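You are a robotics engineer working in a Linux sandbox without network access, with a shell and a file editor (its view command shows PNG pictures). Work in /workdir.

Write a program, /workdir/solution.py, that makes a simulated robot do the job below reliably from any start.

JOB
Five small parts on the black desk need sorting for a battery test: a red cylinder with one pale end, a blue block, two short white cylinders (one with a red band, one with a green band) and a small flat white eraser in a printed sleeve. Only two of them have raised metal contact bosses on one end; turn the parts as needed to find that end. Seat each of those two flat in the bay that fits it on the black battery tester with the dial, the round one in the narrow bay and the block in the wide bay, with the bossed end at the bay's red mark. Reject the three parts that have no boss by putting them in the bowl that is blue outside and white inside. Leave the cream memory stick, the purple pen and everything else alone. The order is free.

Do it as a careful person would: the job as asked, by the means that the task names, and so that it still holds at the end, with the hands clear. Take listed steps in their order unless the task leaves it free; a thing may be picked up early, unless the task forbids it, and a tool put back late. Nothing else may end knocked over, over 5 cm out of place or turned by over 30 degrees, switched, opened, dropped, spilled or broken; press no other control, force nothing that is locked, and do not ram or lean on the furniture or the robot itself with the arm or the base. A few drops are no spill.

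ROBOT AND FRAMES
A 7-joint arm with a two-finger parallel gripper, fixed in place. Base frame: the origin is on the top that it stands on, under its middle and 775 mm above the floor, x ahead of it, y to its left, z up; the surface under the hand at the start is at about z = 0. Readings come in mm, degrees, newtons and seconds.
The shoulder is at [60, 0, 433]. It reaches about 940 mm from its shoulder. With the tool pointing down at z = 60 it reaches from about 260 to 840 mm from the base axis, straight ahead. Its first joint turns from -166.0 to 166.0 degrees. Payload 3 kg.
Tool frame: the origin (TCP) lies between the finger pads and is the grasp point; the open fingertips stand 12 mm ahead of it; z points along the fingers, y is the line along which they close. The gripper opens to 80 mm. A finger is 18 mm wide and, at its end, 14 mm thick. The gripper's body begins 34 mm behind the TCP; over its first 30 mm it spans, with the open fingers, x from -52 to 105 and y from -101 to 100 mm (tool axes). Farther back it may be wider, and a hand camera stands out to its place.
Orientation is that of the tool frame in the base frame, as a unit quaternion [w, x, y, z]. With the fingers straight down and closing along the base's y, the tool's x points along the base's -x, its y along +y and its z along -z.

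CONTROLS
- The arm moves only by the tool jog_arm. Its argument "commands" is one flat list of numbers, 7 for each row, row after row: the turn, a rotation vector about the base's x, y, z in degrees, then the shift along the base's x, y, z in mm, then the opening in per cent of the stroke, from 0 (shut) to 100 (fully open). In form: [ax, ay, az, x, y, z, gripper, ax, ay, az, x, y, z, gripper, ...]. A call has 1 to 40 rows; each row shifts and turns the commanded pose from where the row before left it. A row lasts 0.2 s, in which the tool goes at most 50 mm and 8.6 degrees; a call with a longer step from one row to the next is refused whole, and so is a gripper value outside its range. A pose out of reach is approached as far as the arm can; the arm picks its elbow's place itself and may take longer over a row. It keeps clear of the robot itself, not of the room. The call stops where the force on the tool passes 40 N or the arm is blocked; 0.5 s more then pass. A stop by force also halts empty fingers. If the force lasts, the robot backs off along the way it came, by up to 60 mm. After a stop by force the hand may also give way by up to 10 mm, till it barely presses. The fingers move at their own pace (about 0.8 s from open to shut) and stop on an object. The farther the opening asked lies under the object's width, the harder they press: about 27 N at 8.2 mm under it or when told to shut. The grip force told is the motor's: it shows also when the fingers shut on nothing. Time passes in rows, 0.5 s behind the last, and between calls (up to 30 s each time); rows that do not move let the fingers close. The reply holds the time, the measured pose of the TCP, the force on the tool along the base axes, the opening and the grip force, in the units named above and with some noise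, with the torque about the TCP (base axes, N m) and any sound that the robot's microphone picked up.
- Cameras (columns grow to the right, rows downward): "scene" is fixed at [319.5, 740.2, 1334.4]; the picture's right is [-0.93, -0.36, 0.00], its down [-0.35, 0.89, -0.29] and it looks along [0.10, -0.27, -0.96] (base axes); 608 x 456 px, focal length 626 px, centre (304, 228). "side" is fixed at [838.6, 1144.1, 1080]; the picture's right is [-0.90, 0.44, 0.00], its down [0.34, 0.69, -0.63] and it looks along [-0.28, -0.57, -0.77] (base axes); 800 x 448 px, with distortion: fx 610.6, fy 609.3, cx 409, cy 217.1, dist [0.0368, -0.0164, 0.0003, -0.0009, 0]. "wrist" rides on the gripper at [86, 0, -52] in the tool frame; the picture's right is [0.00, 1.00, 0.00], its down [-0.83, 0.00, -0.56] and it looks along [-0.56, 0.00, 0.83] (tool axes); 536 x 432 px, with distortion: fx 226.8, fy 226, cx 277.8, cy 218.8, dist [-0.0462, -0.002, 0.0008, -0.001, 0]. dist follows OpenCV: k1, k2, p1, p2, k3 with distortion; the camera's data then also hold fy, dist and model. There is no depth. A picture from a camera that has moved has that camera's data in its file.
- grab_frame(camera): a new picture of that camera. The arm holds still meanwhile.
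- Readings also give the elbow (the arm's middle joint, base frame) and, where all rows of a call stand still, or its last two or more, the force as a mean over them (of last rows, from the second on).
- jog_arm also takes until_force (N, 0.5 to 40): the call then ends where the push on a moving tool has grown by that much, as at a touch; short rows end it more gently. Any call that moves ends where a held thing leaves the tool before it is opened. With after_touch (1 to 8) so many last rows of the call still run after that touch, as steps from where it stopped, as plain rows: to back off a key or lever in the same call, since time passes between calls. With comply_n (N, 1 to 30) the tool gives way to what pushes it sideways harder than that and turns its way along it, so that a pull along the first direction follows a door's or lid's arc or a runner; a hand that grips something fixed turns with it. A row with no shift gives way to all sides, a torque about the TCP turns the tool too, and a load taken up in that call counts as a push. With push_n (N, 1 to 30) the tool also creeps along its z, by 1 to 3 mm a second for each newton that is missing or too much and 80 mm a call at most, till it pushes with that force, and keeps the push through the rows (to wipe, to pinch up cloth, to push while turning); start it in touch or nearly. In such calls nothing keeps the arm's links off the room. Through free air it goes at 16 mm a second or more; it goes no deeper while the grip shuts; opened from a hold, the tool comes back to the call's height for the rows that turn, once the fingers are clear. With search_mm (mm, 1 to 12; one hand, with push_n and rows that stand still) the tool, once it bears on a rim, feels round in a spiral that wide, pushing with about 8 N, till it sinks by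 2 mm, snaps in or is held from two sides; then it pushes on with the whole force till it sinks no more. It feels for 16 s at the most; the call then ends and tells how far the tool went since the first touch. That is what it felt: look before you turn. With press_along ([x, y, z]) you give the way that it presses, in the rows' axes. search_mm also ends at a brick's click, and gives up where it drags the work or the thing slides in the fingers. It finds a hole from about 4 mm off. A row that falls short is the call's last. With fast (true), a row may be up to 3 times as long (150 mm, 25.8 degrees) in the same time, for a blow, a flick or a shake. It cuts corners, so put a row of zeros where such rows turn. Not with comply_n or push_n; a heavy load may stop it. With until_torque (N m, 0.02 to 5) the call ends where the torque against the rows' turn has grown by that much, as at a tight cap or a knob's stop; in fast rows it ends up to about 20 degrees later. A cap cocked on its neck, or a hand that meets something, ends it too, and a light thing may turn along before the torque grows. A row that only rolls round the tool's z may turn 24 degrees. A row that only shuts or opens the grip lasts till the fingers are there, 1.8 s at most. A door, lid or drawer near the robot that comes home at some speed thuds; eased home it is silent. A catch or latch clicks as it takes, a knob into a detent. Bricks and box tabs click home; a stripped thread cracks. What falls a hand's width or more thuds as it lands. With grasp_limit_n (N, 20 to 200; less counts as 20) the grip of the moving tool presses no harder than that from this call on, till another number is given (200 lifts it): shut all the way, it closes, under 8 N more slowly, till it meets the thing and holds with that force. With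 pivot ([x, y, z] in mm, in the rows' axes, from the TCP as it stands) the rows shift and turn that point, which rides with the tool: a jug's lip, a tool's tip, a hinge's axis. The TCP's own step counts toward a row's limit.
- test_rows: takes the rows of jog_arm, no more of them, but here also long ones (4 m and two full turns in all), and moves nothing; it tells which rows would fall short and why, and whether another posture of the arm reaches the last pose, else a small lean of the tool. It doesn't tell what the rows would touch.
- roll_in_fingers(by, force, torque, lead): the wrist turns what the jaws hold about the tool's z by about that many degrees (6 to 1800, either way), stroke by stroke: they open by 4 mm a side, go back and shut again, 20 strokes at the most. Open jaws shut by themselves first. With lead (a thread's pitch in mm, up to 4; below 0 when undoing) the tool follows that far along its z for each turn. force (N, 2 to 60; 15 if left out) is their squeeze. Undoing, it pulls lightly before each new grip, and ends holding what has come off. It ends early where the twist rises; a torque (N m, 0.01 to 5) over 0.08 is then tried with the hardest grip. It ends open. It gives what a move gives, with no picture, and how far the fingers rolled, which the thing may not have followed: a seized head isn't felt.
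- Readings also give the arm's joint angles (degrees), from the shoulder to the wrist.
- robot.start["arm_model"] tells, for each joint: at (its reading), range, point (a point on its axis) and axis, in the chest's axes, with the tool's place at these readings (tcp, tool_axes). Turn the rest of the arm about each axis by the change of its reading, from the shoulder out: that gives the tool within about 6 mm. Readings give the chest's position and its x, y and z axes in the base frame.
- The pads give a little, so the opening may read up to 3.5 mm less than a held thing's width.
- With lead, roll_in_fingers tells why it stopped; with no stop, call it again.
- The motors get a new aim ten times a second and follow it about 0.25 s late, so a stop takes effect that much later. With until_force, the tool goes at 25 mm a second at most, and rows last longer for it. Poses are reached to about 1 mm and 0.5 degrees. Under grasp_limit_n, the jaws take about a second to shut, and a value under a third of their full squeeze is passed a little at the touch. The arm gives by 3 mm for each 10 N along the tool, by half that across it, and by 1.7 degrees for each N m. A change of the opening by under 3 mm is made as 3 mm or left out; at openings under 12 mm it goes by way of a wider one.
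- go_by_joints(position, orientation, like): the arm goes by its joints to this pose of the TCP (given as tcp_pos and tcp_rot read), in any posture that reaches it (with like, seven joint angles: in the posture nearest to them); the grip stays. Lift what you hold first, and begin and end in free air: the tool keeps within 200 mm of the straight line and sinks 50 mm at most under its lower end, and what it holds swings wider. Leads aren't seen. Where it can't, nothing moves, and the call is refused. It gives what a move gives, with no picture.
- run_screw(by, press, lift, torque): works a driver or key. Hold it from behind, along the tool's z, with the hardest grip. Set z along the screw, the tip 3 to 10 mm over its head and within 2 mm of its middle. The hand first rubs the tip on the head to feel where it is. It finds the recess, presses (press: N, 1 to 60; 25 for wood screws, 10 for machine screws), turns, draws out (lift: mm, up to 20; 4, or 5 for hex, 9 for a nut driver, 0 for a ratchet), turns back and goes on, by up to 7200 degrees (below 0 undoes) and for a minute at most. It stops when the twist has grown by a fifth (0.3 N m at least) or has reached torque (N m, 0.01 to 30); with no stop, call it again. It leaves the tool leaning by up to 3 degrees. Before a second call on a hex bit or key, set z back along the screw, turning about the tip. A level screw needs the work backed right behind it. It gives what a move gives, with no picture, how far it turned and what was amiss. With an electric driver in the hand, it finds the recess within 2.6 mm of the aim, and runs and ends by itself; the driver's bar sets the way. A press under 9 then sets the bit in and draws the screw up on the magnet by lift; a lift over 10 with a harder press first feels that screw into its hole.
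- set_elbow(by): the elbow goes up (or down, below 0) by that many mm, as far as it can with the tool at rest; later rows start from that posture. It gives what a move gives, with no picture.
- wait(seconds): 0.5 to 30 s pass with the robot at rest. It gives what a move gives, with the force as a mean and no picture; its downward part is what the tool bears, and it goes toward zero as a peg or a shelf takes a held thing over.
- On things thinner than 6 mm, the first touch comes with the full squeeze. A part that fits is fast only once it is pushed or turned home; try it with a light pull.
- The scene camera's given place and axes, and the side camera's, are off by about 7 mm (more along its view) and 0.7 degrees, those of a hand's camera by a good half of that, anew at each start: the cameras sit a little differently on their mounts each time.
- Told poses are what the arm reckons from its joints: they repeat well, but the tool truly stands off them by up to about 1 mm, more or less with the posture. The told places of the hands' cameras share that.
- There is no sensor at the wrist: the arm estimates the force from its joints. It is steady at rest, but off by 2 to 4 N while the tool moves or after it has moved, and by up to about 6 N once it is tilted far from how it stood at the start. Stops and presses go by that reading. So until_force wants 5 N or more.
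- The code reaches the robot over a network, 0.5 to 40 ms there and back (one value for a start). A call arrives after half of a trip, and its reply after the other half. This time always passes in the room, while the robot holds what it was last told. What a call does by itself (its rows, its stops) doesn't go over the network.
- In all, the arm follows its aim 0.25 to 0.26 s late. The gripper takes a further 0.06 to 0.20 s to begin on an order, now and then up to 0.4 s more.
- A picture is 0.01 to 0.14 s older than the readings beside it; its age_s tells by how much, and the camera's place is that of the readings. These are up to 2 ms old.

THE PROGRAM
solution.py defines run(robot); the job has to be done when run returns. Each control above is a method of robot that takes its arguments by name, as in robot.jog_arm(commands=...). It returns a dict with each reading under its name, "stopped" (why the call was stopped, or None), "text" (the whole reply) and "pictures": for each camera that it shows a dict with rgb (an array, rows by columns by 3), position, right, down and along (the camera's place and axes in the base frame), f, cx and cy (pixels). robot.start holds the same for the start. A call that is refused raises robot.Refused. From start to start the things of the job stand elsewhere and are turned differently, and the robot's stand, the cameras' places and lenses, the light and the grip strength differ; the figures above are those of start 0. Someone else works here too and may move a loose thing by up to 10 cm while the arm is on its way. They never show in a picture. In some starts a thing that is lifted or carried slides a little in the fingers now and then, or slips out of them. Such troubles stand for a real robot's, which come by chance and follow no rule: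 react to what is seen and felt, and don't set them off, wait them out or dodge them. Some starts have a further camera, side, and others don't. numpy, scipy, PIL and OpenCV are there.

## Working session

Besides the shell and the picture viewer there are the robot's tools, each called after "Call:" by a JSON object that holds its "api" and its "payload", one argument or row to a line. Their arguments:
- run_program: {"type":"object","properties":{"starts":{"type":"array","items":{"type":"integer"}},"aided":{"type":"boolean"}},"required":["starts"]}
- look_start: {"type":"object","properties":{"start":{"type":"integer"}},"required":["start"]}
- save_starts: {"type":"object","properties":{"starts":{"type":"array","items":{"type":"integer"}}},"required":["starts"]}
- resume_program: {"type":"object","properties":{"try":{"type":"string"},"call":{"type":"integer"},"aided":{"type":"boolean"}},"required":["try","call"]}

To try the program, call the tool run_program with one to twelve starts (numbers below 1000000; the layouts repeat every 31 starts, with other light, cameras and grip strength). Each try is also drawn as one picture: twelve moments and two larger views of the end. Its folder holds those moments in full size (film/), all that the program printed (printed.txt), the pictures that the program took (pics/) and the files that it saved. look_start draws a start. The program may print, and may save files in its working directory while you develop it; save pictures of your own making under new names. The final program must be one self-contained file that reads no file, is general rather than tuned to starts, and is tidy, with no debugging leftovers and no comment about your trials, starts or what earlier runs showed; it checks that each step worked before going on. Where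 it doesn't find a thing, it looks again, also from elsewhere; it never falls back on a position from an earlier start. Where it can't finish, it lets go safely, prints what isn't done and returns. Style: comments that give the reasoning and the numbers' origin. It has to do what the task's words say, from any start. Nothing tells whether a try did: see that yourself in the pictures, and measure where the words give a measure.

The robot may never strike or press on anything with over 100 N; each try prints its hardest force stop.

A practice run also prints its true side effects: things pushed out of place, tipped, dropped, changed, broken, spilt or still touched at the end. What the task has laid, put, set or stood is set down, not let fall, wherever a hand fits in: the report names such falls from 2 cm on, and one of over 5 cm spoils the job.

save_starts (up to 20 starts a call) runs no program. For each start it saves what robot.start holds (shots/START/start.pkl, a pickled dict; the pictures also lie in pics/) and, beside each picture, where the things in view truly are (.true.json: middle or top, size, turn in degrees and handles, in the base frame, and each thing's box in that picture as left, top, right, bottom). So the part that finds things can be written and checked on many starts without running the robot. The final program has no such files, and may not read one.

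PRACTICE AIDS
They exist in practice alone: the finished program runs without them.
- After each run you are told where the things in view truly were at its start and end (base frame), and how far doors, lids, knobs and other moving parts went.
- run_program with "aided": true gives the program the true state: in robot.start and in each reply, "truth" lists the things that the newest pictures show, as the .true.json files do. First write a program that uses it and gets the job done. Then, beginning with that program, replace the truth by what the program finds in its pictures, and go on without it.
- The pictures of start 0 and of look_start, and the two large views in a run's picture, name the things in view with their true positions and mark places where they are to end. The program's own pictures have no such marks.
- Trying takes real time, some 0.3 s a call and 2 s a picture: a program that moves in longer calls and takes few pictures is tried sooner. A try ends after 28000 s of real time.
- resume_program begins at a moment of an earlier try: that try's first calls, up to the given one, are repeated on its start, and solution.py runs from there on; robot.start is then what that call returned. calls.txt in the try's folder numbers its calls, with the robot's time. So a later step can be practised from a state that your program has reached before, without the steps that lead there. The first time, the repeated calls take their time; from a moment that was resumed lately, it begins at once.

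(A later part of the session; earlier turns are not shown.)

```bash
cd /workdir; wc -l src/* solution.py dev/clean_040.py; cat src/60_desk*
```

```text
    80 src/10_geometry.py
   151 src/20_arm.py
   250 src/30_plan.py
   230 src/35_grasp.py
   132 src/40_camera.py
   113 src/45_motion.py
   117 src/50_room.py
   219 src/55_match.py
   183 src/57_things.py
   349 src/60_desk.py
   250 src/80_job.py
  2095 solution.py
  2076 dev/clean_040.py
  6245 total
# ======================================================================================
# What is known about the desk, and the looking that keeps it up to date.
# ======================================================================================

GRID = np.array([(x, y, 0) for x in (-1, 0, 1) for y in (-1, 0, 1)])
LITTER = 18.0       # the height of the highest thing that lies loose on the desk


class Desk:
    def __init__(self, arm):
        self.arm = arm
        start = arm.robot.start['pictures']
        self.fixed_cameras = [name for name in ('scene', 'side') if name in start]
        self.mount = inv(arm.pose) @ told_pose(start['wrist'])
        self.first_pictures = [Picture(start[name], arm) for name in self.fixed_cameras]
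        self.first_pictures.append(Picture(start['wrist'], arm, self.mount))
        self.room = find_room(self.first_pictures, arm.rng)
        self.doubt = 25.0       # how far the furniture may be from where the room's pose puts it
        self.tester = self.bowl = None
        # The rejects come first, so that nothing is carried past parts that are seated. The
        # eraser has no colour to tell it by, so its match has to be nearly perfect.
        self.parts = [Part('the cylinder with the red band', [fuse_shape('red')], True, 1.5),
                      Part('the cylinder with the green band', [fuse_shape('green')], True, 1.5),
                      Part('the eraser', [eraser_shape(), eraser_shape(on_edge=True)], False, 1.75),
                      Part('the red cylinder', [cell_shape()], True, 1.5, NARROW_BAY),
                      Part('the blue block', [block_shape(), block_shape(on_edge=True)], False, 1.5, WIDE_BAY)]
        # These two look a little like the eraser; they take part in every match so as not to pass for it.
        self.decoys = [stick_shape(), pen_tip_shape()]

    # ---------------------------------------------------------------- what is in the way

    def fixtures(self, doubt=0.0):
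        return [*(np.array(furniture(self.room)) + [0, 0, 0, 0, 0, 0, 0, doubt, doubt, 0]), *STAND]

    def bowl_solids(self, margin=0.0):
        return [] if self.bowl is None else [bowl_solid(self.bowl, margin)]

    def tester_solids(self):
        return [] if self.tester is None else tester_solids(self.tester)

    def other_parts(self, part=None):
        """The solids of the parts that lie on the desk or on the tester, but for the given one."""
        return [other.solid() for other in self.parts if other is not part and other.pose is not None]

    def screens(self):
        """What hides the desk from a camera."""
        return self.fixtures() + self.bowl_solids() + self.tester_solids()[:1]

    def space(self, solids, supports=()):
        arm = self.arm
        return Space(self.fixtures(self.doubt) + solids, arm.width, arm.load, supports, arm.shunned)

    def free_air(self):
        """The space to travel in: above all small things, and above the height of the bowl
        while the place of that or of the tester isn't known."""
        top = BOWL_HEIGHT + 7 if self.bowl is None or self.tester is None else LITTER
        layer = solid(self.room, (-1000, 1500), (-140, 530), (-100, top))
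        return self.space([layer] + self.bowl_solids(12) + self.tester_solids() + self.other_parts())

    # ---------------------------------------------------------------- taking pictures

    def picture(self, camera='wrist'):
        data = self.arm.robot.grab_frame(camera=camera)['pictures'][camera]
        picture = Picture(data, self.arm, self.mount if camera == 'wrist' else None)
        picture.hide(self.screens())
        return picture

    def view(self, spots, distance, **how):
        """A picture of the spots by the hand's camera, or None if it can't get there."""
        for _ in range(2):
            space = self.free_air()
            family, bounds = viewing(self.mount, self.arm.width, spots, self.screens(), distance, **how)
            choice = self.arm.choose(space, family, bounds, 600, hurry=2)
            if choice and self.arm.go(space, choice.posture):
                return self.picture()
        return None

    def overview(self):
        """The desk before the monitor, from the front, so that the monitor shows too."""
        front = heading(self.room) - 90
        return self.view(apply(self.room, GRID * [200, 150, 0] + [-180, 85, 0]), 420, side=(front, 30),
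                         yaw=(front - 45, front + 45))

    def tester_view(self, **how):
        return self.view(apply(self.tester, GRID * [55, 60, 0] + [0, 0, 46]), 170, **how)

    def sweep(self, around, distance):
        """Yields ever new pictures: the fixed cameras', then the hand's of the nearest stretch
        of desk that it has not yet shown, beginning round a place."""
        for name in self.fixed_cameras:
            yield self.picture(name)
        x, y = np.mgrid[-620:340:25, -125:510:25].reshape(2, -1)
        unseen = apply(self.room, np.c_[x, y, np.full(len(x), 5)])
        reachable = norm(unseen - SHOULDER[:3, 3], axis=1) < 1100
        unseen = unseen[reachable & (distances(unseen, self.screens()).min(1) > 8)]
        unseen = unseen[np.argsort(norm(unseen - around, axis=1))]
        for _ in range(16):
            if not len(unseen):
                return
            apart = norm(unseen - unseen[0], axis=1)
            patch = unseen[apart < distance / 2][:40]
            picture = self.view(patch, distance, slack=30)
            covered = apart < 30        # these are given up if they can't be seen
            if picture:
                yield picture
                picture.hide(self.screens())
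                whole = picture.shows(unseen[:, None] + GRID * 12).all(1)
                covered |= whole & (picture.grain(unseen) < distance / 160)
            unseen = unseen[~covered]

    # ---------------------------------------------------------------- room, tester and bowl

    def get_bearings(self):
        """Find the tester and the bowl, calibrate the hand's camera, and pin down the room."""
        self.arm.grip(40)
        overview = self.overview()
        pictures = [overview] * bool(overview) + [self.picture(name) for name in self.fixed_cameras]
        self.room = fit_room(pictures + self.first_pictures, self.room, (40, 5), self.arm.rng)
        self.doubt = 15.0
        self.seek_tester(pictures)
        self.seek_bowl(pictures)
        self.calibrate()
        self.fit_notes()
        if overview:
            overview.pose = overview.tool @ self.mount
        for picture in pictures[::-1]:      # the hand's picture, which tells most, comes last
            self.scan(picture)

    def fit_notes(self):
        """A close look at the notes on the monitor gives the room's pose to about 2 mm."""
        for aside in (0, -25, 25):
            spots = apply(self.room @ shift(y=-self.doubt), NOTES_SHAPE.corners)
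            picture = self.view(spots, 280, side=(heading(self.room) - 90 + aside, 45))
            if picture is None:
                continue
            picture.hide(STAND + self.bowl_solids())
            found = match(picture, NOTES_SHAPE, self.room, slack=20, pixels=200, blurs=(6, 4, 4, 3, 3, 2, 1, 1, 0, 0))
            if found and found.seen > 0.7 and found.quality > 0.6 and found.overlap > 0.6:
                self.room, self.doubt = found.pose, 0.0
                return

    def seek_bowl(self, pictures):
        around = self.room[:3, 3] if self.bowl is None else self.bowl
        self.bowl = None
        for picture in one_after_another(pictures, self.sweep(around, 400)):
            picture.hide(self.screens())
            self.bowl = find_bowl(picture, self.room)
            if self.bowl is not None:
                return
        raise Trouble('the bowl was not found')

    def seek_tester(self, pictures):
        """Find the tester anew, to a few mm."""
        around = (self.room if self.tester is None else self.tester)[:3, 3]
        self.tester = None
        for picture in one_after_another(pictures, self.sweep(around, 400)):
            picture.hide(self.screens())
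            self.tester = find_tester(picture, self.room)
            if self.tester is not None:
                return
        raise Trouble('the tester was not found')

    def tester_marks(self, picture):
        """The marks in a close picture, where the tester's pose or the camera's may be 15 mm off."""
        picture.hide(self.fixtures() + self.bowl_solids() + self.other_parts())
        rough = match(picture, TESTER_SHAPE, self.tester, LEVEL_AND_UP, slack=15, blurs=(4, 4, 3, 3, 2, 1, 1, 0, 0))
        return find_marks(picture, rough.pose) if rough and rough.tones else []

    def calibrate(self):
        """Fit the camera's mount, which is told only to about 4 mm and 0.4 degrees, together with
        the tester's pose. Turning the hand between the views tells the two apart."""
        for _ in range(3):
            front = heading(self.tester) - 90
            views = [self.tester_view(slack=25, yaw=(yaw - 35, yaw + 35)) for yaw in front + np.arange(0, 360, 90)]
            marks = [mark for picture in views if picture for mark in self.tester_marks(picture)]
            tester, mount, agreeing = fit_marks(marks, self.tester, (30, 30, 10), self.mount, (4, 4, 6) + 3 * (0.007,))
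            if agreeing >= max(12, 0.6 * len(marks)):       # 12 marks take two views at least
                self.tester, self.mount = tester, mount
                return
            self.seek_tester([picture for picture in views[::-1] if picture][:1])
        raise Trouble("the tester's marks could not be made out")

    def check_tester(self, picture, covers=()):
        """Whether the marks show the tester still in its place. If so, its pose is trimmed to
        this picture, which also cancels the arm's own error in this posture."""
        picture.hide(self.fixtures() + self.other_parts() + list(covers))
        tester, _, agreeing = fit_marks(find_marks(picture, self.tester), self.tester, (2, 2, 0.5), self.mount)
        # Beside the robot's stand a single mark may be all that shows; it then has to be spot on.
        still = agreeing >= 2 or (agreeing == 1 and norm((tester - self.tester)[:2, 3]) < 1.5)
        if still:
            self.tester = tester
        return still

    def follow_tester(self):
        """Measure the tester's pose anew; what lies on it has moved along."""
        old = self.tester
        riders = [part for part in self.parts if is_on_tester(part.pose)]
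        for _ in range(3):
            picture = self.tester_view()
            marks = self.tester_marks(picture) if picture else []
            tester, _, agreeing = fit_marks(marks, self.tester, (30, 30, 10), self.mount)
            if agreeing >= 3:
                self.tester = tester
                for part in riders:
                    part.leads = []
                    part.expect(tester @ inv(old) @ part.pose)
                return
            self.seek_tester([picture] * bool(picture))
        raise Trouble("the tester's marks could not be made out")

    # ---------------------------------------------------------------- the parts

    def identify(self, picture, spots, floor):
        """Yields (part, match) for each bright spot that is some part rather than anything else."""
        looks = [(part, shape) for part in self.parts for shape in part.shapes[:2 if part.handled else 1]]
        looks += [(None, shape) for shape in self.decoys]
        for spot in spots:
            found = [(part, recognise(picture, shape, spot, floor + shape.size[2] / 2)) for part, shape in looks]
            found = [(part, m) for part, m in found if m and m.tones and m.seen > 0.6]
            part, best = max(found, key=lambda pair: pair[1].score, default=(None, None))
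            if part and best.score > part.sure - 0.3:
                yield part, best

    def ledges(self, part):
        """The tops onto which a part may have dropped, near where it was last known to be,
        as (frame, range of x, range of y, height)."""
        if part.done or not part.handled or part.pose is None:
            return []
        tops = [(self.tester, (-80, 80), (-90, 90), NARROW_BAY[2, 3]),
                (self.room, MONITOR[0], (225, 280), MONITOR[2][1])]
        return [top for top in tops if distances(part.pose[:3, 3], [solid(*top[:3], (0, 2000))])[0] < 90]

    def scan(self, picture):
        """Bring the bowl and the parts' leads up to date with a picture. Returns its (part, match) pairs."""
        picture.hide(self.fixtures())
        bowl = find_bowl(picture, self.room, 0.7)
        if bowl is not None and (picture.grain(bowl) < 2 or norm(bowl - self.bowl) > 25):
            self.bowl = bowl
        found = []
        for part in self.parts:
            for frame, x, y, floor in self.ledges(part):
                picture.hide(self.fixtures() + self.bowl_solids(), floor)
                spots = bright_spots(picture, frame, x, y, floor + 6, 12, 10)
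                found += [pair for pair in self.identify(picture, spots, floor) if pair[0] is part]
        picture.hide(self.screens())
        found += self.identify(picture, bright_spots(picture, self.room, (-640, 340), (-135, 515), 6, 12, 20), 0)
        for part in self.parts:
            part.leads = [lead for lead in part.leads if not picture.shows(apply(lead.pose, GRID * part.size / 2)).all()
                          or picture.grain(lead.pose[:3, 3]) > 1.3 * max(lead.grain, 1)]
            part.leads += [m for other, m in found if other is part]
            if part.leads and not part.handled:
                part.pose = best_lead(part.leads).pose
        return found

    def search(self, part):
        """Yields pictures in which to look for a part, beginning where it was last known to be."""
        around = apply(self.room, (-130, 130, 0)) if part.pose is None else part.pose[:3, 3] * [1, 1, 0]
        for frame, x, y, floor in self.ledges(part):
            u, v, _ = apply(inv(frame), around)
            picture = self.view(apply(frame, GRID * 50 + (np.clip(u, *x), np.clip(v, *y), floor + 10)), 220)
            if picture:
                yield picture
        yield from self.sweep(around, 260)

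    def locate(self, part):
        """Set the part's pose from a close look at it. Leads are followed up first, each place
        from two sides at most; where there are none, the desk is searched."""
        pictures, tried = self.search(part), []

        def visits(lead):
            return sum(norm(lead.pose[:3, 3] - place) < 25 for place in tried)

        while len(tried) < 10:
            leads = [lead for lead in part.leads if visits(lead) < 2]
            if leads:
                lead = best_lead(leads)
                part.shape = lead.shape
                if is_on_tester(lead.pose):
                    if self.measure_on_tester(part, lead.pose):
                        return
                elif self.measure_on_level(part, lead.pose, visits(lead)):
                    return
                tried.append(lead.pose[:3, 3])
                continue
            picture = next(pictures, None)
            if picture is None:
                break
            self.scan(picture)
        part.missed += 1
        raise Trouble('it was not found')

    def measure_on_level(self, part, guess, again):
        # The first look is from the end with the bosses; a second from aside, in case of glare.
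        side = (heading(guess) + 110 * again, 15 * (part.bay is not None or again))
        picture = self.view(apply(guess, GRID * [25, 15, 0]), 160, side=side)
        if picture is None:
            return False
        # At the picture's edge things are seen too slantwise to be sure of them; they get their own look.
        found = [m for other, m in self.scan(picture) if other is part and not is_on_tester(m.pose)
                 and m.score > part.sure and m.seen > 0.9 and m.grain < 1.2 and norm((m.pose - guess)[:3, 3]) < 45]
        if found:
            part.shape, part.pose = best_lead(found)[:2]
            part.floor = round(part.pose[2, 3] - part.size[2] / 2)
            part.clutter = [] if part.floor else find_clutter(picture, part)
        return bool(found)

    def measure_on_tester(self, part, guess):
        """Here the part's height isn't known, so its two ends are triangulated from both its
        sides, each time against the tester's marks in the same picture."""
        places, points = [], []
        part.pose = None
        for angle in (90, -90, 50, -130):
            picture = self.view(apply(guess, GRID * [45, 45, 0]), 150, side=(heading(guess) + angle, 28), slack=4)
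            if picture is None:
                continue
            if not self.check_tester(picture, [part.solid(guess)]):
                old = self.tester
                self.follow_tester()
                guess = self.tester @ inv(old) @ guess
                continue
            picture.hide(self.fixtures() + self.other_parts())
            found = recognise(picture, part.shape, guess @ shift(z=-guess[2, 3]), guess[2, 3])
            if found and found.tones and found.score > part.sure - 0.1:
                places.append(apply(inv(self.tester), picture.place))
                points.append(apply(inv(self.tester) @ found.pose, part.ends))
            rays = unit(np.reshape(points, (-1, 2, 3)).mean(1) - np.reshape(places, (-1, 3)))
            if len(rays) > 1 and np.ptp(rays @ (inv(self.tester) @ guess)[:3, 1]) > 0.4:
                tail, head = apply(self.tester, triangulate(places, points))
                x, y, z = unit(head - tail)
                yaw, rise = np.degrees([np.arctan2(y, x), np.arcsin(z)])
                part.pose = shift(*(head + tail) / 2) @ turn('z', yaw) @ turn('y', -rise)
                by_bay = distances(part.pose[:3, 3], self.tester_solids()[1:]).min() < part.size[1] / 2 + 20
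                part.floor, part.clutter = BAY_WALL if by_bay else TESTER_TOP + 1, []
                return True
        part.pose = guess
        part.leads = [lead for lead in part.leads if not is_on_tester(lead.pose)]
        return False

    def is_seated(self, part):
        """A bay leaves 2 mm of play to each end, and to each side 1.5 mm for the block and 2.3 mm
        for the cylinder. An end on a contact tab lies 7 mm high. The limits add the 1 to 2 mm to
        which a part is measured; a cylinder seems 2 mm too high, as its underside is in shade."""
        error = apply(inv(self.tester @ part.bay) @ part.pose, part.ends) - part.ends - (0, 0, part.size[2] / 2)
        limits = (4, 4.3, 4.5) if part.round else (4, 2.3, 2.5)
        return part.shape is part.shapes[0] and (np.abs(error) < limits).all() and np.ptp(error[:, 2]) < 3


def best_lead(leads):
    return max(leads, key=lambda lead: lead.score - 0.1 * lead.grain)
```

```bash
cd /workdir; cat src/80_job*
```

```text
# ======================================================================================
# The job.
# ======================================================================================

TOUCH = 8.0         # N; the force reading wanders by up to 6 N while the tool moves


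class Job:
    def __init__(self, robot):
        self.arm = Arm(robot)
        self.desk = Desk(self.arm)
        self.origin = None      # the Choice by which the held part was picked up, and its pose then

    def space_round(self, part):
        """The space for taking a part: the fingers may come up to what it lies on."""
        desk = self.desk
        solids, supports = desk.bowl_solids(6) + desk.other_parts(part), [desk_top(desk.room)]
        (supports if is_on_tester(part.pose) else solids).extend(desk.tester_solids())
        return desk.space(solids, supports)

    def space_at_bay(self, part):
        desk = self.desk
        return desk.space([desk_top(desk.room)] + desk.bowl_solids(6) + desk.other_parts(part), desk.tester_solids())

    def go(self, choice):
        if choice is None:
            raise Trouble('there is no room for the hand')
        if not self.arm.go(self.desk.free_air(), choice.posture):
            raise Trouble('no clear way was found')

    def drift(self, part):
        """Look at the part from just above it; returns the small motion that corrects its pose."""
        picture = self.desk.picture()
        picture.hide(self.desk.fixtures() + self.desk.bowl_solids(), part.floor)
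        found = match(picture, part.shape, part.pose)
        if found and found.tones and found.score > part.sure - 0.15:
            change = inv(part.pose) @ found.pose
            if norm(change[:3, 3]) < 4 and abs(heading(change)) < 8:
                part.unseen = 0
                # The close look from above tells its place along its length better than this slanting one.
                return part.pose @ level(0, change[1, 3], heading(change)) @ inv(part.pose)
        part.unseen += 1
        if part.unseen > 1:     # the close look before has just shown it here again, so this is glare
            return np.eye(4)
        self.desk.scan(picture)
        part.expect(part.pose, part.sure - 0.2)
        raise Trouble('it is not where it was')

    def pick(self, part, choice, narrowest, widest):
        arm = self.arm
        if choice is not None and choice.opening < arm.width:
            arm.grip(choice.opening)
        self.go(choice)
        if arm.asked != choice.opening:
            arm.grip(choice.opening)
        drift = self.drift(part)
        part.pose, poses = drift @ part.pose, drift @ choice.poses
        if not arm.can_jog(poses[2]):
            arm.shunned.append(choice.posture)
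            raise Trouble('the arm does not reach it')
        arm.jog(poses[1], 6, TOUCH)
        if arm.jog(poses[2], 3, TOUCH) > CORD + 1:
            tips = apply(arm.pose, [(x, side * (arm.width / 2 + 7), FINGERTIP) for x in (-5, 5) for side in (-1, 1)])
            part.snags += tips.tolist()
            arm.jog(poses[0])
            raise Trouble('the fingers came down on something')
        arm.shut(narrowest)
        # The pads give, so the reading may be up to 3.5 mm under the width.
        if not narrowest - 4 < arm.width < widest + 1.5:
            arm.grip(choice.opening)
            arm.jog(poses[0])
            raise Trouble('the fingers did not close on it squarely')
        held = inv(arm.pose) @ part.pose
        held[1, 3] = 0      # the fingers have centred it
        arm.load, self.origin = part.outline(held), (choice._replace(poses=poses), arm.pose @ held)
        part.pose, part.leads, part.snags, part.handled = None, [], [], True
        for other in self.desk.parts:
            if other.done and other.bay is not None:    # what is seated is checked again after further work
                other.done = False
                other.expect(other.pose)
        arm.jog(poses[0], 8)
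        arm.check_load()

    def back_off(self, poses):
        for pose in poses[1::-1]:
            self.arm.jog(pose, 6)

    def let_go(self, opening, poses):
        self.arm.grip(opening)
        self.arm.load = None
        self.back_off(poses)

    def reject(self, part):
        arm, desk = self.arm, self.desk
        choice = arm.choose(self.space_round(part), *any_grasp(part), 3000)
        skew = abs(wrap(choice.x[0], 180)) if choice else 0
        self.pick(part, choice, part.size[1], part.size[1] if skew < 25 else norm(part.size[:2]))
        for _ in range(4):
            space = desk.space([bowl_solid(desk.bowl, hollow=True)] + desk.tester_solids(), [desk_top(desk.room)])
            choice = arm.choose(space, *laying(desk.bowl, arm.width + 10), 600, hurry=3)
            self.go(choice)
            before = desk.picture()
            before.hide(desk.fixtures())
            bowl = find_bowl(before, desk.room, 0.5)        # from so near, less of the rim shows
            if bowl is None or norm(bowl - desk.bowl) > 120:
                desk.seek_bowl([])
            elif norm(bowl - desk.bowl) > 6:
                desk.bowl = bowl
            elif not arm.can_jog(choice.poses[-1]):
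                arm.shunned.append(choice.posture)
            else:
                arm.jog(choice.poses[-1], 5, TOUCH)
                self.let_go(choice.opening, choice.poses)
                after = desk.picture()
                after.hide(desk.fixtures())
                if new_in_bowl(before, after, desk.bowl) < 30:
                    raise Trouble('it is not seen in the bowl')
                part.done = True
                return
        raise Trouble('the hand did not get into the bowl')

    def plan_hold(self, part):
        """The hold that suits both the place where the part lies and its bay, with the Choice for taking it."""
        arm, bay = self.arm, self.desk.tester @ part.bay
        here, there = self.space_round(part), self.space_at_bay(part)
        plans = []
        for flip in (0, 180):
            def family(x):
                pitch, along, depth, skew, lean, roll, tail = x.T
                hold = side_hold(part, flip, pitch, along, depth)
                taking, wide, merit = side_grasp(part, hold, along, skew, lean)
                poses, opening, seat_merit = seating(part, bay, hold, roll, tail)
                merit = merit + worth(here.hand_clearance(taking[:, -1], wide)) + hold_merit(part, pitch, along, depth)
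                return poses, opening, merit + seat_merit

            depths = (8.5, 12.5) if part.round else (4, 12)
            bounds = [(-30, 40), (-18, 18), depths, *SKEW_AND_LEAN, *seat_bounds(part)[:2]]
            seat = arm.choose(there, family, bounds, 3000)
            if seat:
                hold = side_hold(part, flip, *seat.x[:3])
                take = arm.choose(here, lambda x: side_grasp(part, hold, seat.x[1], *x.T), SKEW_AND_LEAN, 300)
                if take:
                    plans.append((seat.score + take.score, hold, take))
        return max(plans, key=lambda plan: plan[0], default=(0, None, None))[1:]

    def seat(self, part):
        arm, desk = self.arm, self.desk
        hold, choice = self.plan_hold(part)
        self.pick(part, choice, part.size[1], part.size[1])
        measured = False
        for tries in range(5):
            space = self.space_at_bay(part)
            choice = arm.choose(space, lambda x: seating(part, desk.tester @ part.bay, hold, *x.T),
                                seat_bounds(part), 300, hurry=3)
            self.go(choice)
            picture = desk.picture()
            # A slide is measured to about 1.3 mm, so a small one is mostly the measure's own error.
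            slide = find_slide(picture, part, hold)
            hold = shift(-slide if abs(slide) > 2.5 else -slide / 3) @ hold
            if not desk.check_tester(picture, [part.solid(arm.pose @ inv(hold))]) and not measured:
                desk.follow_tester()
                measured = True
                continue
            poses = seating(part, desk.tester @ part.bay, hold, *choice.x[:, None])[0][0]
            posture, reached = solve_postures(poses[-1], [arm.q])
            if not reached[0] or space.clearance(posture, choice.opening)[0] < LEAST_GAP:
                continue
            if not arm.can_jog(poses[-1]):
                arm.shunned.append(choice.posture)
                continue
            arm.jog(poses[1], 4, TOUCH)
            missing = arm.jog(poses[-1], 2, TOUCH)
            # A bay's wall stops the part 3 mm short, but so does a tilt of 7 degrees in the fingers.
            # Each further try therefore allows more, though never the 7 mm of a contact tab.
            if missing < 2 + 0.7 * tries and arm.width > 2.5:
                self.let_go(choice.opening, poses)
                part.floor = BAY_WALL
                part.expect(desk.tester @ part.bay @ shift(z=part.size[2] / 2))
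                return
            self.back_off(poses)
            arm.check_load()
        raise Trouble('it did not go into its bay')

    def lay_flat(self, part):
        choice = self.arm.choose(self.space_round(part), *toppling(part), 300)
        self.pick(part, choice, part.size[0], part.size[0])
        choice, pose = self.origin
        self.arm.jog(choice.poses[3], 6, TOUCH)
        self.arm.jog(choice.poses[5], 3, TOUCH)
        self.let_go(choice.opening, choice.poses[3:])
        part.shape = part.shapes[0]
        part.expect(pose)

    def put_back(self, part):
        """Set the held part down where it came from, or else right below."""
        arm = self.arm
        choice, pose = self.origin
        try:
            poses = choice.poses if arm.go(self.desk.free_air(), choice.posture) else None
        except Trouble:     # it slipped out on the way
            return
        if poses is None:
            poses = np.array([arm.pose, arm.pose, shift(z=FINGERTIP - arm.pose[2, 3]) @ arm.pose])
        arm.jog(poses[1], 6, TOUCH)
        arm.jog(poses[2], 4, TOUCH)
        part.expect(arm.pose @ inv(choice.poses[2]) @ pose)
        self.let_go(choice.opening, poses)

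    def attempt(self, part):
        """One try at a part. A seated part counts as done only once it is measured to be."""
        desk = self.desk
        try:
            desk.locate(part)
            if part.bay is None:
                self.reject(part)
            elif part.shape is not part.shapes[0]:
                self.lay_flat(part)
            elif desk.is_seated(part):
                part.done = True
            else:
                self.seat(part)
                desk.locate(part)
                part.done = desk.is_seated(part)
        except (Trouble, self.arm.robot.Refused) as trouble:
            print(f'Trouble with {part.name}: {trouble}.')
            if self.arm.load is not None:
                self.put_back(part)
            if part.pose is None and part.handled:      # the search begins where it left the hand
                part.pose, part.floor = level(*self.arm.pose[:2, 3], 0, part.size[2] / 2), 0.0

    def sort(self):
        """A part that resists three tries waits for the next round, when its neighbours are gone."""
        for _ in range(3):
            for part in self.desk.parts:
                for _ in range(3):
                    if not part.done and part.missed < 2:
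                        self.attempt(part)


def run(robot):
    job = Job(robot)
    try:
        job.desk.get_bearings()
        job.sort()
        job.desk.overview()     # this takes the hand well clear
    except (Trouble, robot.Refused) as trouble:
        print(f'Giving up: {trouble}.')
    for part in job.desk.parts:
        if not part.done:
            print(f'Not done: {part.name} is not known to be in', 'the bowl.' if part.bay is None else 'its bay.')
```

```bash
cd /workdir; cat src/35_grasp*; cat src/30_plan*
```

```text
# ======================================================================================
# The parts, the tester and the bowl, and the ways to hold a part and to put it down.
# ======================================================================================

class Part:
    """One of the five parts. Its pose has x along its length, towards the bosses if any."""

    def __init__(self, name, shapes, is_round, sure, bay=None):
        self.name, self.round, self.bay = name, is_round, bay
        self.shapes = shapes    # how it looks lying flat, and on its edge if it can land so
        self.shape = shapes[0]
        self.sure = sure        # the score of a close match that proves it
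        self.pose = None        # where it was last known to be
        self.leads = []         # matches in the pictures so far that may be this part
        self.floor = 0.0        # the height that the fingertips have to stay above beside it
        self.clutter = []       # points on the things round it, which the fingers should miss
        self.snags = []         # the same, where the fingers came down on something unseen
        self.unseen = 0         # how often in a row it did not show from the pose before the grasp
        self.missed = 0         # how many searches of the whole desk did not find it
        self.handled = self.done = False

    @property
    def size(self):
        return self.shape.size

    @property
    def ends(self):
        return np.array([(-0.5, 0, 0), (0.5, 0, 0)]) * self.size

    def expect(self, pose, score=2.0):
        """Add a lead that comes from no picture, but from where the part should be."""
        self.pose = pose
        self.leads.append(Match(self.shape, pose, score, 0.0, True, 1.0, 1.0))

    def outline(self, T):
        """Spheres that stand for the part at pose T: (centres, radius)."""
        radius = self.size.min() / 2
        reach = self.size / 2 - radius
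        spots = np.array([(x, y, z) for x in (-1, -0.5, 0, 0.5, 1) for y, z in ((-1, -1), (1, 1))]) * reach
        return apply(T, spots), radius + (0 if self.round else 1.5)

    def solid(self, T=None):
        length, width, height = self.size / 2
        T = self.pose if T is None else T
        return solid(level(*T[:2, 3], heading(T), T[2, 3]), (-length, length), (-width, width), (-height, height))


# The tester's frame: origin under its middle, x to the right, y towards the dial. The red
# marks are at the bays' -y ends. All measures are from close pictures of it.
NARROW_BAY, WIDE_BAY = level(-40, -26, -90, 39), level(32, -26, -90, 39)     # floors; x points at the mark
TESTER_TOP, BAY_WALL = 34.0, 42.0
BOWL_RADIUS, BOWL_HEIGHT = 75.0, 68.0
CORD = 4.0          # the white cord's thickness
TIP_GAP = 1.3       # the tool stands up to 1 mm off its told pose, so the fingertips stop this short


def tester_solids(T):
    """The case, the dial and button, and the two bays up to their contact tabs."""
    return [solid(T, (-75, 75), (-85, 85), (0, TESTER_TOP + 1)), solid(T, (-68, 60), (32, 82), (0, 43)),
            solid(T @ NARROW_BAY, (-30, 30), (-12, 12), (-7, 7)), solid(T @ WIDE_BAY, (-30, 30), (-19, 19), (-7, 7))]


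def is_on_tester(pose):
    return pose is not None and TESTER_TOP < pose[2, 3] < 2 * BAY_WALL


def bowl_solid(centre, margin=0.0, hollow=False):
    return solid(shift(*centre), (0, 0), (0, 0), (0, BOWL_HEIGHT + margin), BOWL_RADIUS + margin, hollow)


def tip_height(tools, opening):
    """The height of the fingers' lowest corner; a finger ends 18 mm wide and 14 mm thick."""
    up = tools[..., 2, :]
    return up[..., 3] + FINGERTIP * up[..., 2] - 9 * np.abs(up[..., 0]) - (opening / 2 + 14) * np.abs(up[..., 1])


def span(part, skew):
    """How wide the part is between the pads when they are turned by `skew` from its sides."""
    length, width, _ = part.size
    s, c = np.abs(sin(skew)), np.abs(cos(skew))
    return np.minimum((24 * s + width) / np.maximum(c, 1e-3), length * s + width * c)


def approach(part, grasp):
    """The grasp with the poses before it, the first with the fingertips 32 mm higher, which
    is above anything that lies flat. Backing off along the fingers also works under an
    overhang; on the tester the way is straight up, because of the bays' contact tabs."""
    back = 32 / np.maximum(-grasp[:, 2, 2], 0.6)
    return np.stack([shift(z=32 * share) @ grasp if part.floor else grasp @ shift(z=-back * share)
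                     for share in (1, 0.5, 0)], 1)


def clutter_merit(part, grasp, opening):
    """A cost for fingers that come within 2.5 mm of clutter, on their way down or as they close.
    It is small where a finger merely comes to rest on the cord, which is thinner than any part."""
    points = np.array(part.clutter + part.snags)
    if not len(points):
        return 0.0
    x, y, z = np.moveaxis(apply(inv(grasp), points), -1, 0)
    beside, outside = np.maximum(np.abs(x) - 9, z - FINGERTIP), np.abs(y) - opening[:, None] / 2
    to_finger = np.maximum(beside, outside - 14 - (FINGERTIP - z) / 4)       # it thickens upward
    gap = np.where(points[:, 2] <= CORD, np.maximum(beside, outside), to_finger)
    return -8 * np.maximum(2.5 - gap.min(1), 0) - 4 * np.clip(2.5 - to_finger.min(1), 0, 3)


def sweep_merit(part, ways):
    """A cost for each mm that the part, swept along these ways, would push a thick neighbour."""
    points = np.reshape([point for point in part.clutter if CORD < point[2] < 10], (-1, 3))
    if not len(points):
        return 0.0
    passed = points - np.linspace(0.1, 1, 10)[:, None, None, None] * ways[:, None]
    inside = (np.abs(apply(inv(part.pose), passed)[..., :2]) < part.size[:2] / 2).all(-1)
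    return -1.5 * norm(ways, axis=1) * inside.any(2).mean(0)


def any_grasp(part):
    """(family, bounds) of the ways to lift a part whose turn does not matter: by its sides,
    by its ends, or in between, where it either swings into line or is held by its corners.
    Where the hand has no room over the part, it stands aside by `rake` with the fingers wider
    open, and one of them sweeps the part to the middle as they close."""
    length = part.size[0]

    def family(x):
        yaw, pitch, roll, offset, spare, rake = x.T
        skew = np.abs(wrap(yaw, 180))
        along = offset * (length / 2 - 7) * np.clip(1 - skew / 50, 0, 1)
        across = offset * 3 * np.clip(skew / 20 - 3, 0, 1)
        opening = np.minimum(span(part, skew) + 2 * spare, 80)
        rake = rake * np.abs(rake) * (80 - opening) / 2
        opening = opening + 2 * np.abs(rake)
        tool = hand_down(yaw, pitch, roll) @ shift(0, rake, -FINGERTIP)
        contact = 8 * sin(pitch)        # a leaning pad meets the part with its lower corner
        grasp = part.pose @ shift(along + contact * cos(yaw), across + contact * sin(yaw)) @ tool
        grasp = shift(z=part.floor + TIP_GAP - tip_height(grasp, opening)) @ grasp
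        awkward = np.minimum(0.004 * skew ** 2, 2 + 0.03 * (90 - skew) ** 2)
        # A roll lifts one pad, and both should reach to 3 mm above the desk to hold a part of 7.
        higher_pad = TIP_GAP + (opening + 14 - spare) * np.abs(grasp[:, 2, 1])
        # A part that is pushed beside its middle, or at a corner, turns away from the finger.
        sweeping = np.abs(rake) * (0.4 + 0.02 * along ** 2 + 0.1 * across ** 2 + 0.2 * awkward + part.round)
        cost = (np.minimum(awkward, 25 if part.round else 12) + 0.003 * pitch ** 2 + 0.05 * roll ** 2
                + 4 * np.maximum(higher_pad - 3, 0) ** 2 + 0.03 * along ** 2 + 0.4 * across ** 2
                + 0.8 * (7 - spare) ** 2 + sweeping)
        merit = clutter_merit(part, grasp, opening) + sweep_merit(part, rake[:, None] * grasp[:, :3, 1]) - cost
        return approach(part, grasp), opening, merit

    return family, [(-180, 180), (-40, 55), (-6, 6), (-1, 1), (3.5, 7), (-1, 1)]


def side_hold(part, flip, pitch, along, depth):
    """The tool in the part's frame when the pads lie on its sides and reach `depth` under its top."""
    rise = part.size[2] / 2 - depth + 9 * np.abs(sin(pitch))
    return shift(along + 5 * sin(pitch) * cos(flip), 0, rise) @ hand_down(flip, pitch) @ shift(z=-FINGERTIP)


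def hold_merit(part, pitch, along, depth):
    """A cylinder needs the pads past its axis; the block is safe with 8 mm of its height. At
    a negative pitch the camera sees the held part end on, and can't tell whether it slid."""
    short = np.maximum(11 - depth, 0) * 2 if part.round else np.maximum(8 - depth, 0)
    return -0.003 * pitch ** 2 - 0.02 * np.maximum(5 - pitch, 0) ** 2 - 0.02 * along ** 2 - 0.6 * short ** 2


def side_grasp(part, hold, along, skew, roll):
    """(poses, opening, merit) for getting that hold where the part lies. The hand may come
    skew to it, as the closing pads swing it into line while both their edges meet its sides."""
    length, width, _ = part.size
    roll = roll * part.round
    opening = span(part, skew) + 11
    grasp = part.pose @ shift(along) @ turn('z', skew) @ turn('x', roll) @ shift(-along) @ hold
    too_low = np.maximum(part.floor + TIP_GAP - tip_height(grasp, opening), 0)
    overhang = np.maximum(11 + width / 2 * np.abs(sin(skew)) - (length / 2 - np.abs(along)) * cos(skew), 0)
    merit = -0.004 * skew ** 2 - 0.03 * roll ** 2 - 30 * too_low - overhang * np.minimum(np.abs(skew) / 5, 4)
    return approach(part, shift(z=too_low) @ grasp), opening, merit + clutter_merit(part, grasp, opening)


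def toppling(part):
    """(family, bounds) for laying the block flat from its edge. It is taken by its ends and
    turned 60 degrees about a lower edge, well past the 33 from which it tips by itself. The
    poses are three for taking it and three for letting go."""
    length, width, height = part.size

    def family(x):
        side, pitch = np.sign(x[:, 0]), x[:, 1]
        grasp = part.pose @ shift(z=4) @ hand_down(90 * side, pitch)
        edge = part.pose @ shift(0, -side * width / 2, -height / 2)
        turned = edge @ turn('x', 60 * side) @ inv(edge) @ grasp
        opening = np.full(len(x), length + 12)
        turned = shift(z=np.maximum(part.floor + TIP_GAP - tip_height(turned, opening), 0)) @ turned
        poses = np.concatenate([approach(part, grasp), approach(part, turned)], 1)
        return poses, opening, clutter_merit(part, grasp, opening) + clutter_merit(part, turned, opening)

    return family, [(-1, 1), (-25, -5)]


SKEW_AND_LEAN = [(-50, 50), (-12, 12)]


def seat_bounds(part):
    return [(-30, 30) if part.round else (-12, 12), (-12, 12), (-20, 20), (-20, 20)]


def seating(part, bay, hold, roll, tail, dx=0.0, dy=0.0):
    """(poses, opening, merit) for letting go of the part in its bay. Where the hand has no
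    room, the part is let go with one lower edge in place and the other a few mm up. It comes
    from (dx, dy) aside to just above the contact tabs, as the robot's stand may overhang."""
    length, width, height = part.size / 2
    roll, tail = np.broadcast_arrays(roll, tail)
    edge = shift(np.sign(tail) * length, 0 if part.round else -np.sign(roll) * width, 0)
    if part.round:
        rest = edge @ turn('y', tail) @ inv(edge) @ shift(z=height) @ turn('x', roll)
    else:
        rest = edge @ turn('y', tail) @ turn('x', roll) @ inv(edge) @ shift(z=height)
    rest[:, :2, 3] /= 2       # as it settles, its middle goes only part of the way back over that edge
    opening = np.full(roll.shape, part.size[1] + 6)
    tool = bay @ rest @ hold
    lift = np.maximum(BAY_WALL + TIP_GAP - tip_height(tool, opening), 0.5)
    fall = rest[:, 2, 3] - height + lift
    poses = np.stack([shift(dx, dy, lift + 22) @ tool, shift(z=lift + 9) @ tool, shift(z=lift) @ tool], 1)
    return poses, opening, -1.6 * fall - 0.25 * fall ** 2 - 0.012 * roll ** 2 - 0.01 * (dx ** 2 + dy ** 2)


def laying(bowl, opening):
    """(family, bounds) of the ways to let go in the bowl. The gripper's body is wider than the
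    bowl, so the fingertips get down to 46 mm under the rim at best, 15 mm over the floor."""
    def family(x):
        yaw, pitch, roll, dx, dy, up = x.T
        tool = shift(*bowl) @ shift(dx, dy, BOWL_HEIGHT - 43 + up) @ hand_down(yaw, pitch, roll) @ shift(z=-FINGERTIP)
        merit = -2 * up - 0.01 * (dx ** 2 + dy ** 2) - 0.003 * pitch ** 2
        return np.stack([shift(z=rise) @ tool for rise in (60, 30, 0)], 1), np.full(len(x), opening), merit

    return family, [(-180, 180), (-40, 40), (-15, 15), (-25, 25), (-25, 25), (0, 25)]
# ======================================================================================
# Planning: postures and joint paths that keep clear of a list of solids.
# ======================================================================================

MOVING = np.flatnonzero(SPHERE_LINK >= 2)       # the first two links never leave the stand
NEAR_BASE = np.flatnonzero(SPHERE_LINK <= 1)
NEAR_HAND = np.flatnonzero(SPHERE_LINK >= 4)
HAND = np.flatnonzero(SPHERE_LINK == 7)
WRIST = np.array(chain(7, (0, 0, -129), (0, 0, -249), 5, 50))
# About how far a degree of each joint carries the parts beyond it, in mm.
JOINT_REACH = np.array([9, 9, 6, 7, 4, 4, 2.0])
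PLENTY = 40.0       # larger gaps than this all count alike
LEAST_GAP = 2.0     # the room is known to about this much


class Space:
    """The room as the arm meets it. The fingers and the load may come right up to the
    `supports`; `load` is (points in the tool frame, radius) of a held part; `shunned` are
    postures that the robot refused or did not get to."""

    def __init__(self, solids, opening=0.0, load=None, supports=(), shunned=()):
        self.solids = np.array([*solids, *supports], np.float32)
        self.support = np.arange(len(self.solids)) >= len(solids)
        self.opening, self.load, self.shunned = opening, load, shunned
        self.lane = None

    def least_gap(self, centres, radius, weight, finger, tools):
        if self.load is not None:
            count = len(self.load[0])
            centres = np.concatenate([centres, apply(tools, self.load[0])], 1)
            radius, weight = np.r_[radius, [self.load[1]] * count], np.r_[weight, [4.0] * count]
            finger = np.r_[finger, [True] * count]
        gaps = np.full(centres.shape[:2], PLENTY)
        top = self.solids[:, 2] + self.solids[:, 7]
        for low, high in ((-np.inf, 25), (25, 125), (125, np.inf)):     # low things meet few spheres
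            band = (top > low) & (top <= high)
            if band.any():
                i, k = np.nonzero(centres[..., 2] - radius - PLENTY / weight < top[band].max())
                far = distances(centres[i, k], self.solids[band])
                far[finger[k, None] & self.support[band]] = np.inf
                gaps[i, k] = np.minimum(gaps[i, k], (far.min(1) - radius[k]) * weight[k])
        return gaps.min(1)

    def clearance(self, q, opening=None):
        """The smallest weighted gap of each posture, to the room and to the arm itself."""
        q = np.atleast_2d(q)
        frames = link_frames(q)
        centres, radius = sphere_centres(frames, self.opening if opening is None else opening), SPHERES[:, 4]
        least = self.least_gap(centres[:, MOVING], radius[MOVING], SPHERE_WEIGHT[MOVING],
                               SPHERE_SIDE[MOVING] != 0, frames[:, 7])
        a, b = centres[:, NEAR_HAND], centres[:, NEAR_BASE]
        square = (a * a).sum(2)[:, :, None] + (b * b).sum(2)[:, None] - 2 * a @ b.transpose(0, 2, 1)
        own = np.sqrt(np.maximum(square, 0)) - radius[NEAR_HAND, None] - radius[NEAR_BASE]
        if self.lane is not None:       # it counts half, so that it gives way before the furniture
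            least = np.minimum(least, -distances(frames[:, 7, :3, 3], [self.lane])[:, 0] / 2)
        return np.min([least, own.min((1, 2)), *(travel(q, other) / 2 - 20 for other in self.shunned)], 0)

    def hand_clearance(self, tools, opening=None):
        """The same for what is rigid with the hand, at tool poses: a cheap first sieve."""
        offsets = sphere_offsets(self.opening if opening is None else opening)[..., HAND, :]
        centres = np.concatenate([apply(tools, offsets), apply(tools, WRIST[:, 1:4])], 1)
        return self.least_gap(centres, np.r_[SPHERES[HAND, 4], WRIST[:, 4]], np.r_[SPHERE_WEIGHT[HAND], [1.0] * 5],
                              np.r_[SPHERE_SIDE[HAND] != 0, [False] * 5], tools)

    def with_lane(self, start, goal):
        """The same space, with the tool kept near the line between two postures' places as seen
        from above. What slips out there lands on desk that the hand can get at."""
        a, b = link_frames([start, goal])[:, 7, :2, 3]
        line = level(*a, np.degrees(np.arctan2(*(b - a)[::-1])))
        narrow = copy(self)
        narrow.lane = solid(line, (0, norm(b - a)), (0, 0), (-2000, 2000), 115)
        return narrow

    def slip_risk(self, places):
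        """How bad it would be to lose the load at these places: it should not fall far, nor
        land on top of something, nor beside the desk."""
        foot = places * [1, 1, 0]
        on_top = distances(foot + [0, 0, 33], self.solids).min(1) < 14
        beside = distances(foot - [0, 0, 50], self.solids).min(1) > -40
        return np.maximum(places[:, 2] - 60, 0) / 30 + 2 * on_top + 6 * beside


def travel(a, b):
    return norm((np.asarray(a) - b) * JOINT_REACH, axis=-1)


def between(a, b, spacing=14.0):
    return np.linspace(a, b, int(travel(a, b) / spacing) + 2)


def connect(space, start, goal, margin, rng, tries):
    """Two random trees grown towards each other (RRT-Connect); a list of postures or None."""
    def grow(tree, target, longest):
        nodes, parents = tree
        near = int(np.argmin(travel(np.array(nodes), target)))
        way = between(nodes[near], target)[1:]
        free = 0
        while free < min(len(way), longest):
            ok = space.clearance(way[free:free + 12]) >= margin
            free += len(ok) if ok.all() else int(np.argmin(ok))
            if not ok.all():
                break
        if free:
            nodes.append(way[free - 1])
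            parents.append(near)
        return free > 0, free == len(way)

    def branch(tree):
        path, i = [], len(tree[0]) - 1
        while i >= 0:
            path.append(tree[0][i])
            i = tree[1][i]
        return path

    trees = [([start], [-1]), ([goal], [-1])]
    for i in range(tries):
        this, other = trees[i % 2], trees[1 - i % 2]
        # Samples round the trees' own nodes find the way out of a narrow place sooner.
        around = this[0][rng.integers(len(this[0]))]
        spread = rng.choice([60, 150, 400]) / JOINT_REACH
        sample = np.clip(around + rng.normal(size=7) * spread, JOINT_LOW + 2, JOINT_HIGH - 2)
        if grow(this, sample, 24)[0] and grow(other, this[0][-1], 1000)[1]:
            return branch(trees[0])[::-1] + branch(trees[1])[1:]
    return None


def way_out(space, start, rng):
    """From a tight place: the postures of a few short steps, each of which only widens the gap."""
    way = [start]
    while len(way) < 5 and space.clearance(way[-1])[0] < 8:
        step = np.zeros(7)
        for spread in (1.0, 0.5, 0.25):
            steps = unit(step + spread * unit(rng.normal(size=(150, 7))))
            trials = way[-1] + np.linspace(0, 45, 5)[:, None, None] * steps / JOINT_REACH
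            trials = np.clip(trials, JOINT_LOW + 2, JOINT_HIGH - 2)
            gains = np.diff(space.clearance(trials.reshape(-1, 7)).reshape(5, -1), axis=0)
            score = gains.sum(0) + 5 * np.minimum(gains, 0).sum(0)
            step = steps[np.argmax(score)]
        if score.max() < 2:
            break
        way.append(trials[-1, np.argmax(score)])
    return way


def plan_path(space, start, goal, rng):
    """A short joint path with room to spare, as a list of postures, or None."""
    ends = space.clearance([start, goal]).min()
    wanted = 30.0
    if space.clearance(goal)[0] < LEAST_GAP:
        return None

    def cost(a, b):
        way = between(a, b)
        gaps = space.clearance(way)
        price = 1 + 12 * np.maximum(1 - gaps / wanted, 0) ** 2 + np.maximum(7 - gaps, 0) ** 2
        if space.load is not None:
            price += space.slip_risk(link_frames(way)[:, 7, :3, 3])
        return np.inf if gaps.min() < margin else 25 + travel(a, b) * price.mean()

    if space.clearance(between(start, goal)).min() >= min(wanted, ends - 0.5) and travel(start, goal) < 300:
        return [start, goal]
    for share, tries in ((1.0, 1500), (0.6, 3000), (0.35, 5000)):
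        margin = min(20 * share, ends - 1)
        path = [start, goal] if np.isfinite(cost(start, goal)) else connect(space, start, goal, margin, rng, tries)
        if path:
            break
    else:
        return None
    # Random improvement: drop a corner, move one, or bend a straight piece.
    costs = [cost(a, b) for a, b in zip(path, path[1:])]
    for _ in range((150 + 40 * min(len(path), 12)) * (1 if space.load is None else 3)):
        i = rng.integers(len(path) - 1)
        j = min(i + rng.integers(1, 4), len(path) - 1)
        if j > i + 1 and rng.random() < 0.3:
            piece = [path[i], path[j]]
        else:
            middle = path[i + 1] + rng.random() * 0.5 * ((path[i] + path[j]) / 2 - path[i + 1])
            if j == i + 1:
                middle = path[i] + rng.uniform(0.1, 0.9) * (path[j] - path[i])
            middle = middle + rng.normal(size=7) * rng.choice([6, 20, 45]) / JOINT_REACH
            piece = [path[i], np.clip(middle, JOINT_LOW + 2, JOINT_HIGH - 2), path[j]]
        new = [cost(a, b) for a, b in zip(piece, piece[1:])]
        if sum(new) < sum(costs[i:j]):
            path[i:j + 1], costs[i:j] = piece, new
    return path


Choice = namedtuple('Choice', 'score gap merit posture poses opening x')


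def worth(gap):
    """What a weighted gap is worth: no more beyond 25, under 10 each step counts threefold,
    and near the least gap allowed it outweighs every other merit."""
    return np.minimum(gap, 25) + 2 * np.minimum(gap - 10, 0) + 10 * np.minimum(gap - LEAST_GAP - 1, 0)


def choose_posture(space, family, bounds, q_now, rng, samples=1500, hurry=1.0):
    """The best way to do something that leaves some freedom, as a Choice, or None.

    `family(x)` turns rows of free parameters within `bounds` into (poses, opening, merit): for
    each row the tool poses that the hand passes by straight jogs, the fingers' opening, and how
    well that row suits the purpose. To the merit come the clearance, the distance from the
    joints' ends and a little for a short way. Random rows are bred for a few generations,
    first for the hand alone, which is cheap, then for the whole arm."""
    low, high = np.array(bounds, float).T

    def mutate(x, spread):
        return np.clip(x + rng.normal(size=x.shape) * (high - low) * spread * rng.random((len(x), 1)), low, high)

    def rate_hand(x):
        poses, opening, merit = family(x)
        return merit + worth(np.minimum(*(space.hand_clearance(poses[:, k], opening) for k in (0, -1))))

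    def rate_arm(x, seeds):
        first, ok = solve_postures(family(x)[0][:, 0], seeds)
        x, first = x[ok], first[ok]
        if not len(x):
            return x, first, np.zeros(0), np.zeros(0)
        poses, opening, merit = family(x)
        q, gap, slack = first, np.full(len(x), np.inf), np.full(len(x), np.inf)
        for k in range(poses.shape[1]):
            q, ok = solve_postures(poses[:, k], q, 8)
            gap = np.minimum(gap, np.where(ok, space.clearance(q, opening), -99))
            slack = np.minimum(slack, np.minimum(q - JOINT_LOW, JOINT_HIGH - q).min(1))
        # With joint 6 near 0 the wrist is stretched, and a small jog swings joints 5 and 7 far.
        score = (merit + worth(gap) + 2 * np.minimum(slack - 6, 0) - 0.3 * np.maximum(8 - np.abs(first[:, 5]), 0)
                 - hurry * travel(first, q_now) / 120)
        return x, first, score, gap

    x = rng.uniform(low, high, (samples, len(low)))
    score = rate_hand(x)
    x, score = x[np.argsort(-score)[:150]], np.sort(score)[::-1][:150]
    for spread in (0.15, 0.1, 0.1, 0.05):       # each row improves on its own, so they stay varied
        trial = mutate(x, spread)
        new = rate_hand(trial)
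        x[new > score], score = trial[new > score], np.maximum(new, score)
    x = np.repeat(x, 6, 0)
    seeds = rng.uniform(JOINT_LOW, JOINT_HIGH, (len(x), 7))
    seeds[::6] = q_now
    pool = rate_arm(x, seeds)
    if not len(pool[0]):
        return None
    for keep, spread in ((80, 0.12), (60, 0.1), (40, 0.08), (30, 0.06), (20, 0.04), (20, 0.03), (10, 0.02), (10, 0.01)):
        pool = [a[np.argsort(-pool[2])[:keep]] for a in pool]
        x, seeds = (np.repeat(a, 240 // keep, 0) for a in pool[:2])
        young = rate_arm(mutate(x, spread), seeds + rng.normal(size=seeds.shape) * 150 * spread)
        pool = [np.concatenate(pair) for pair in zip(pool, young)]
    x, q, score, gap = (a[np.argmax(pool[2])] for a in pool)
    poses, opening, merit = family(x[None])
    return Choice(score, gap, merit[0], q, poses[0], float(np.ravel(opening)[0]), x)
```

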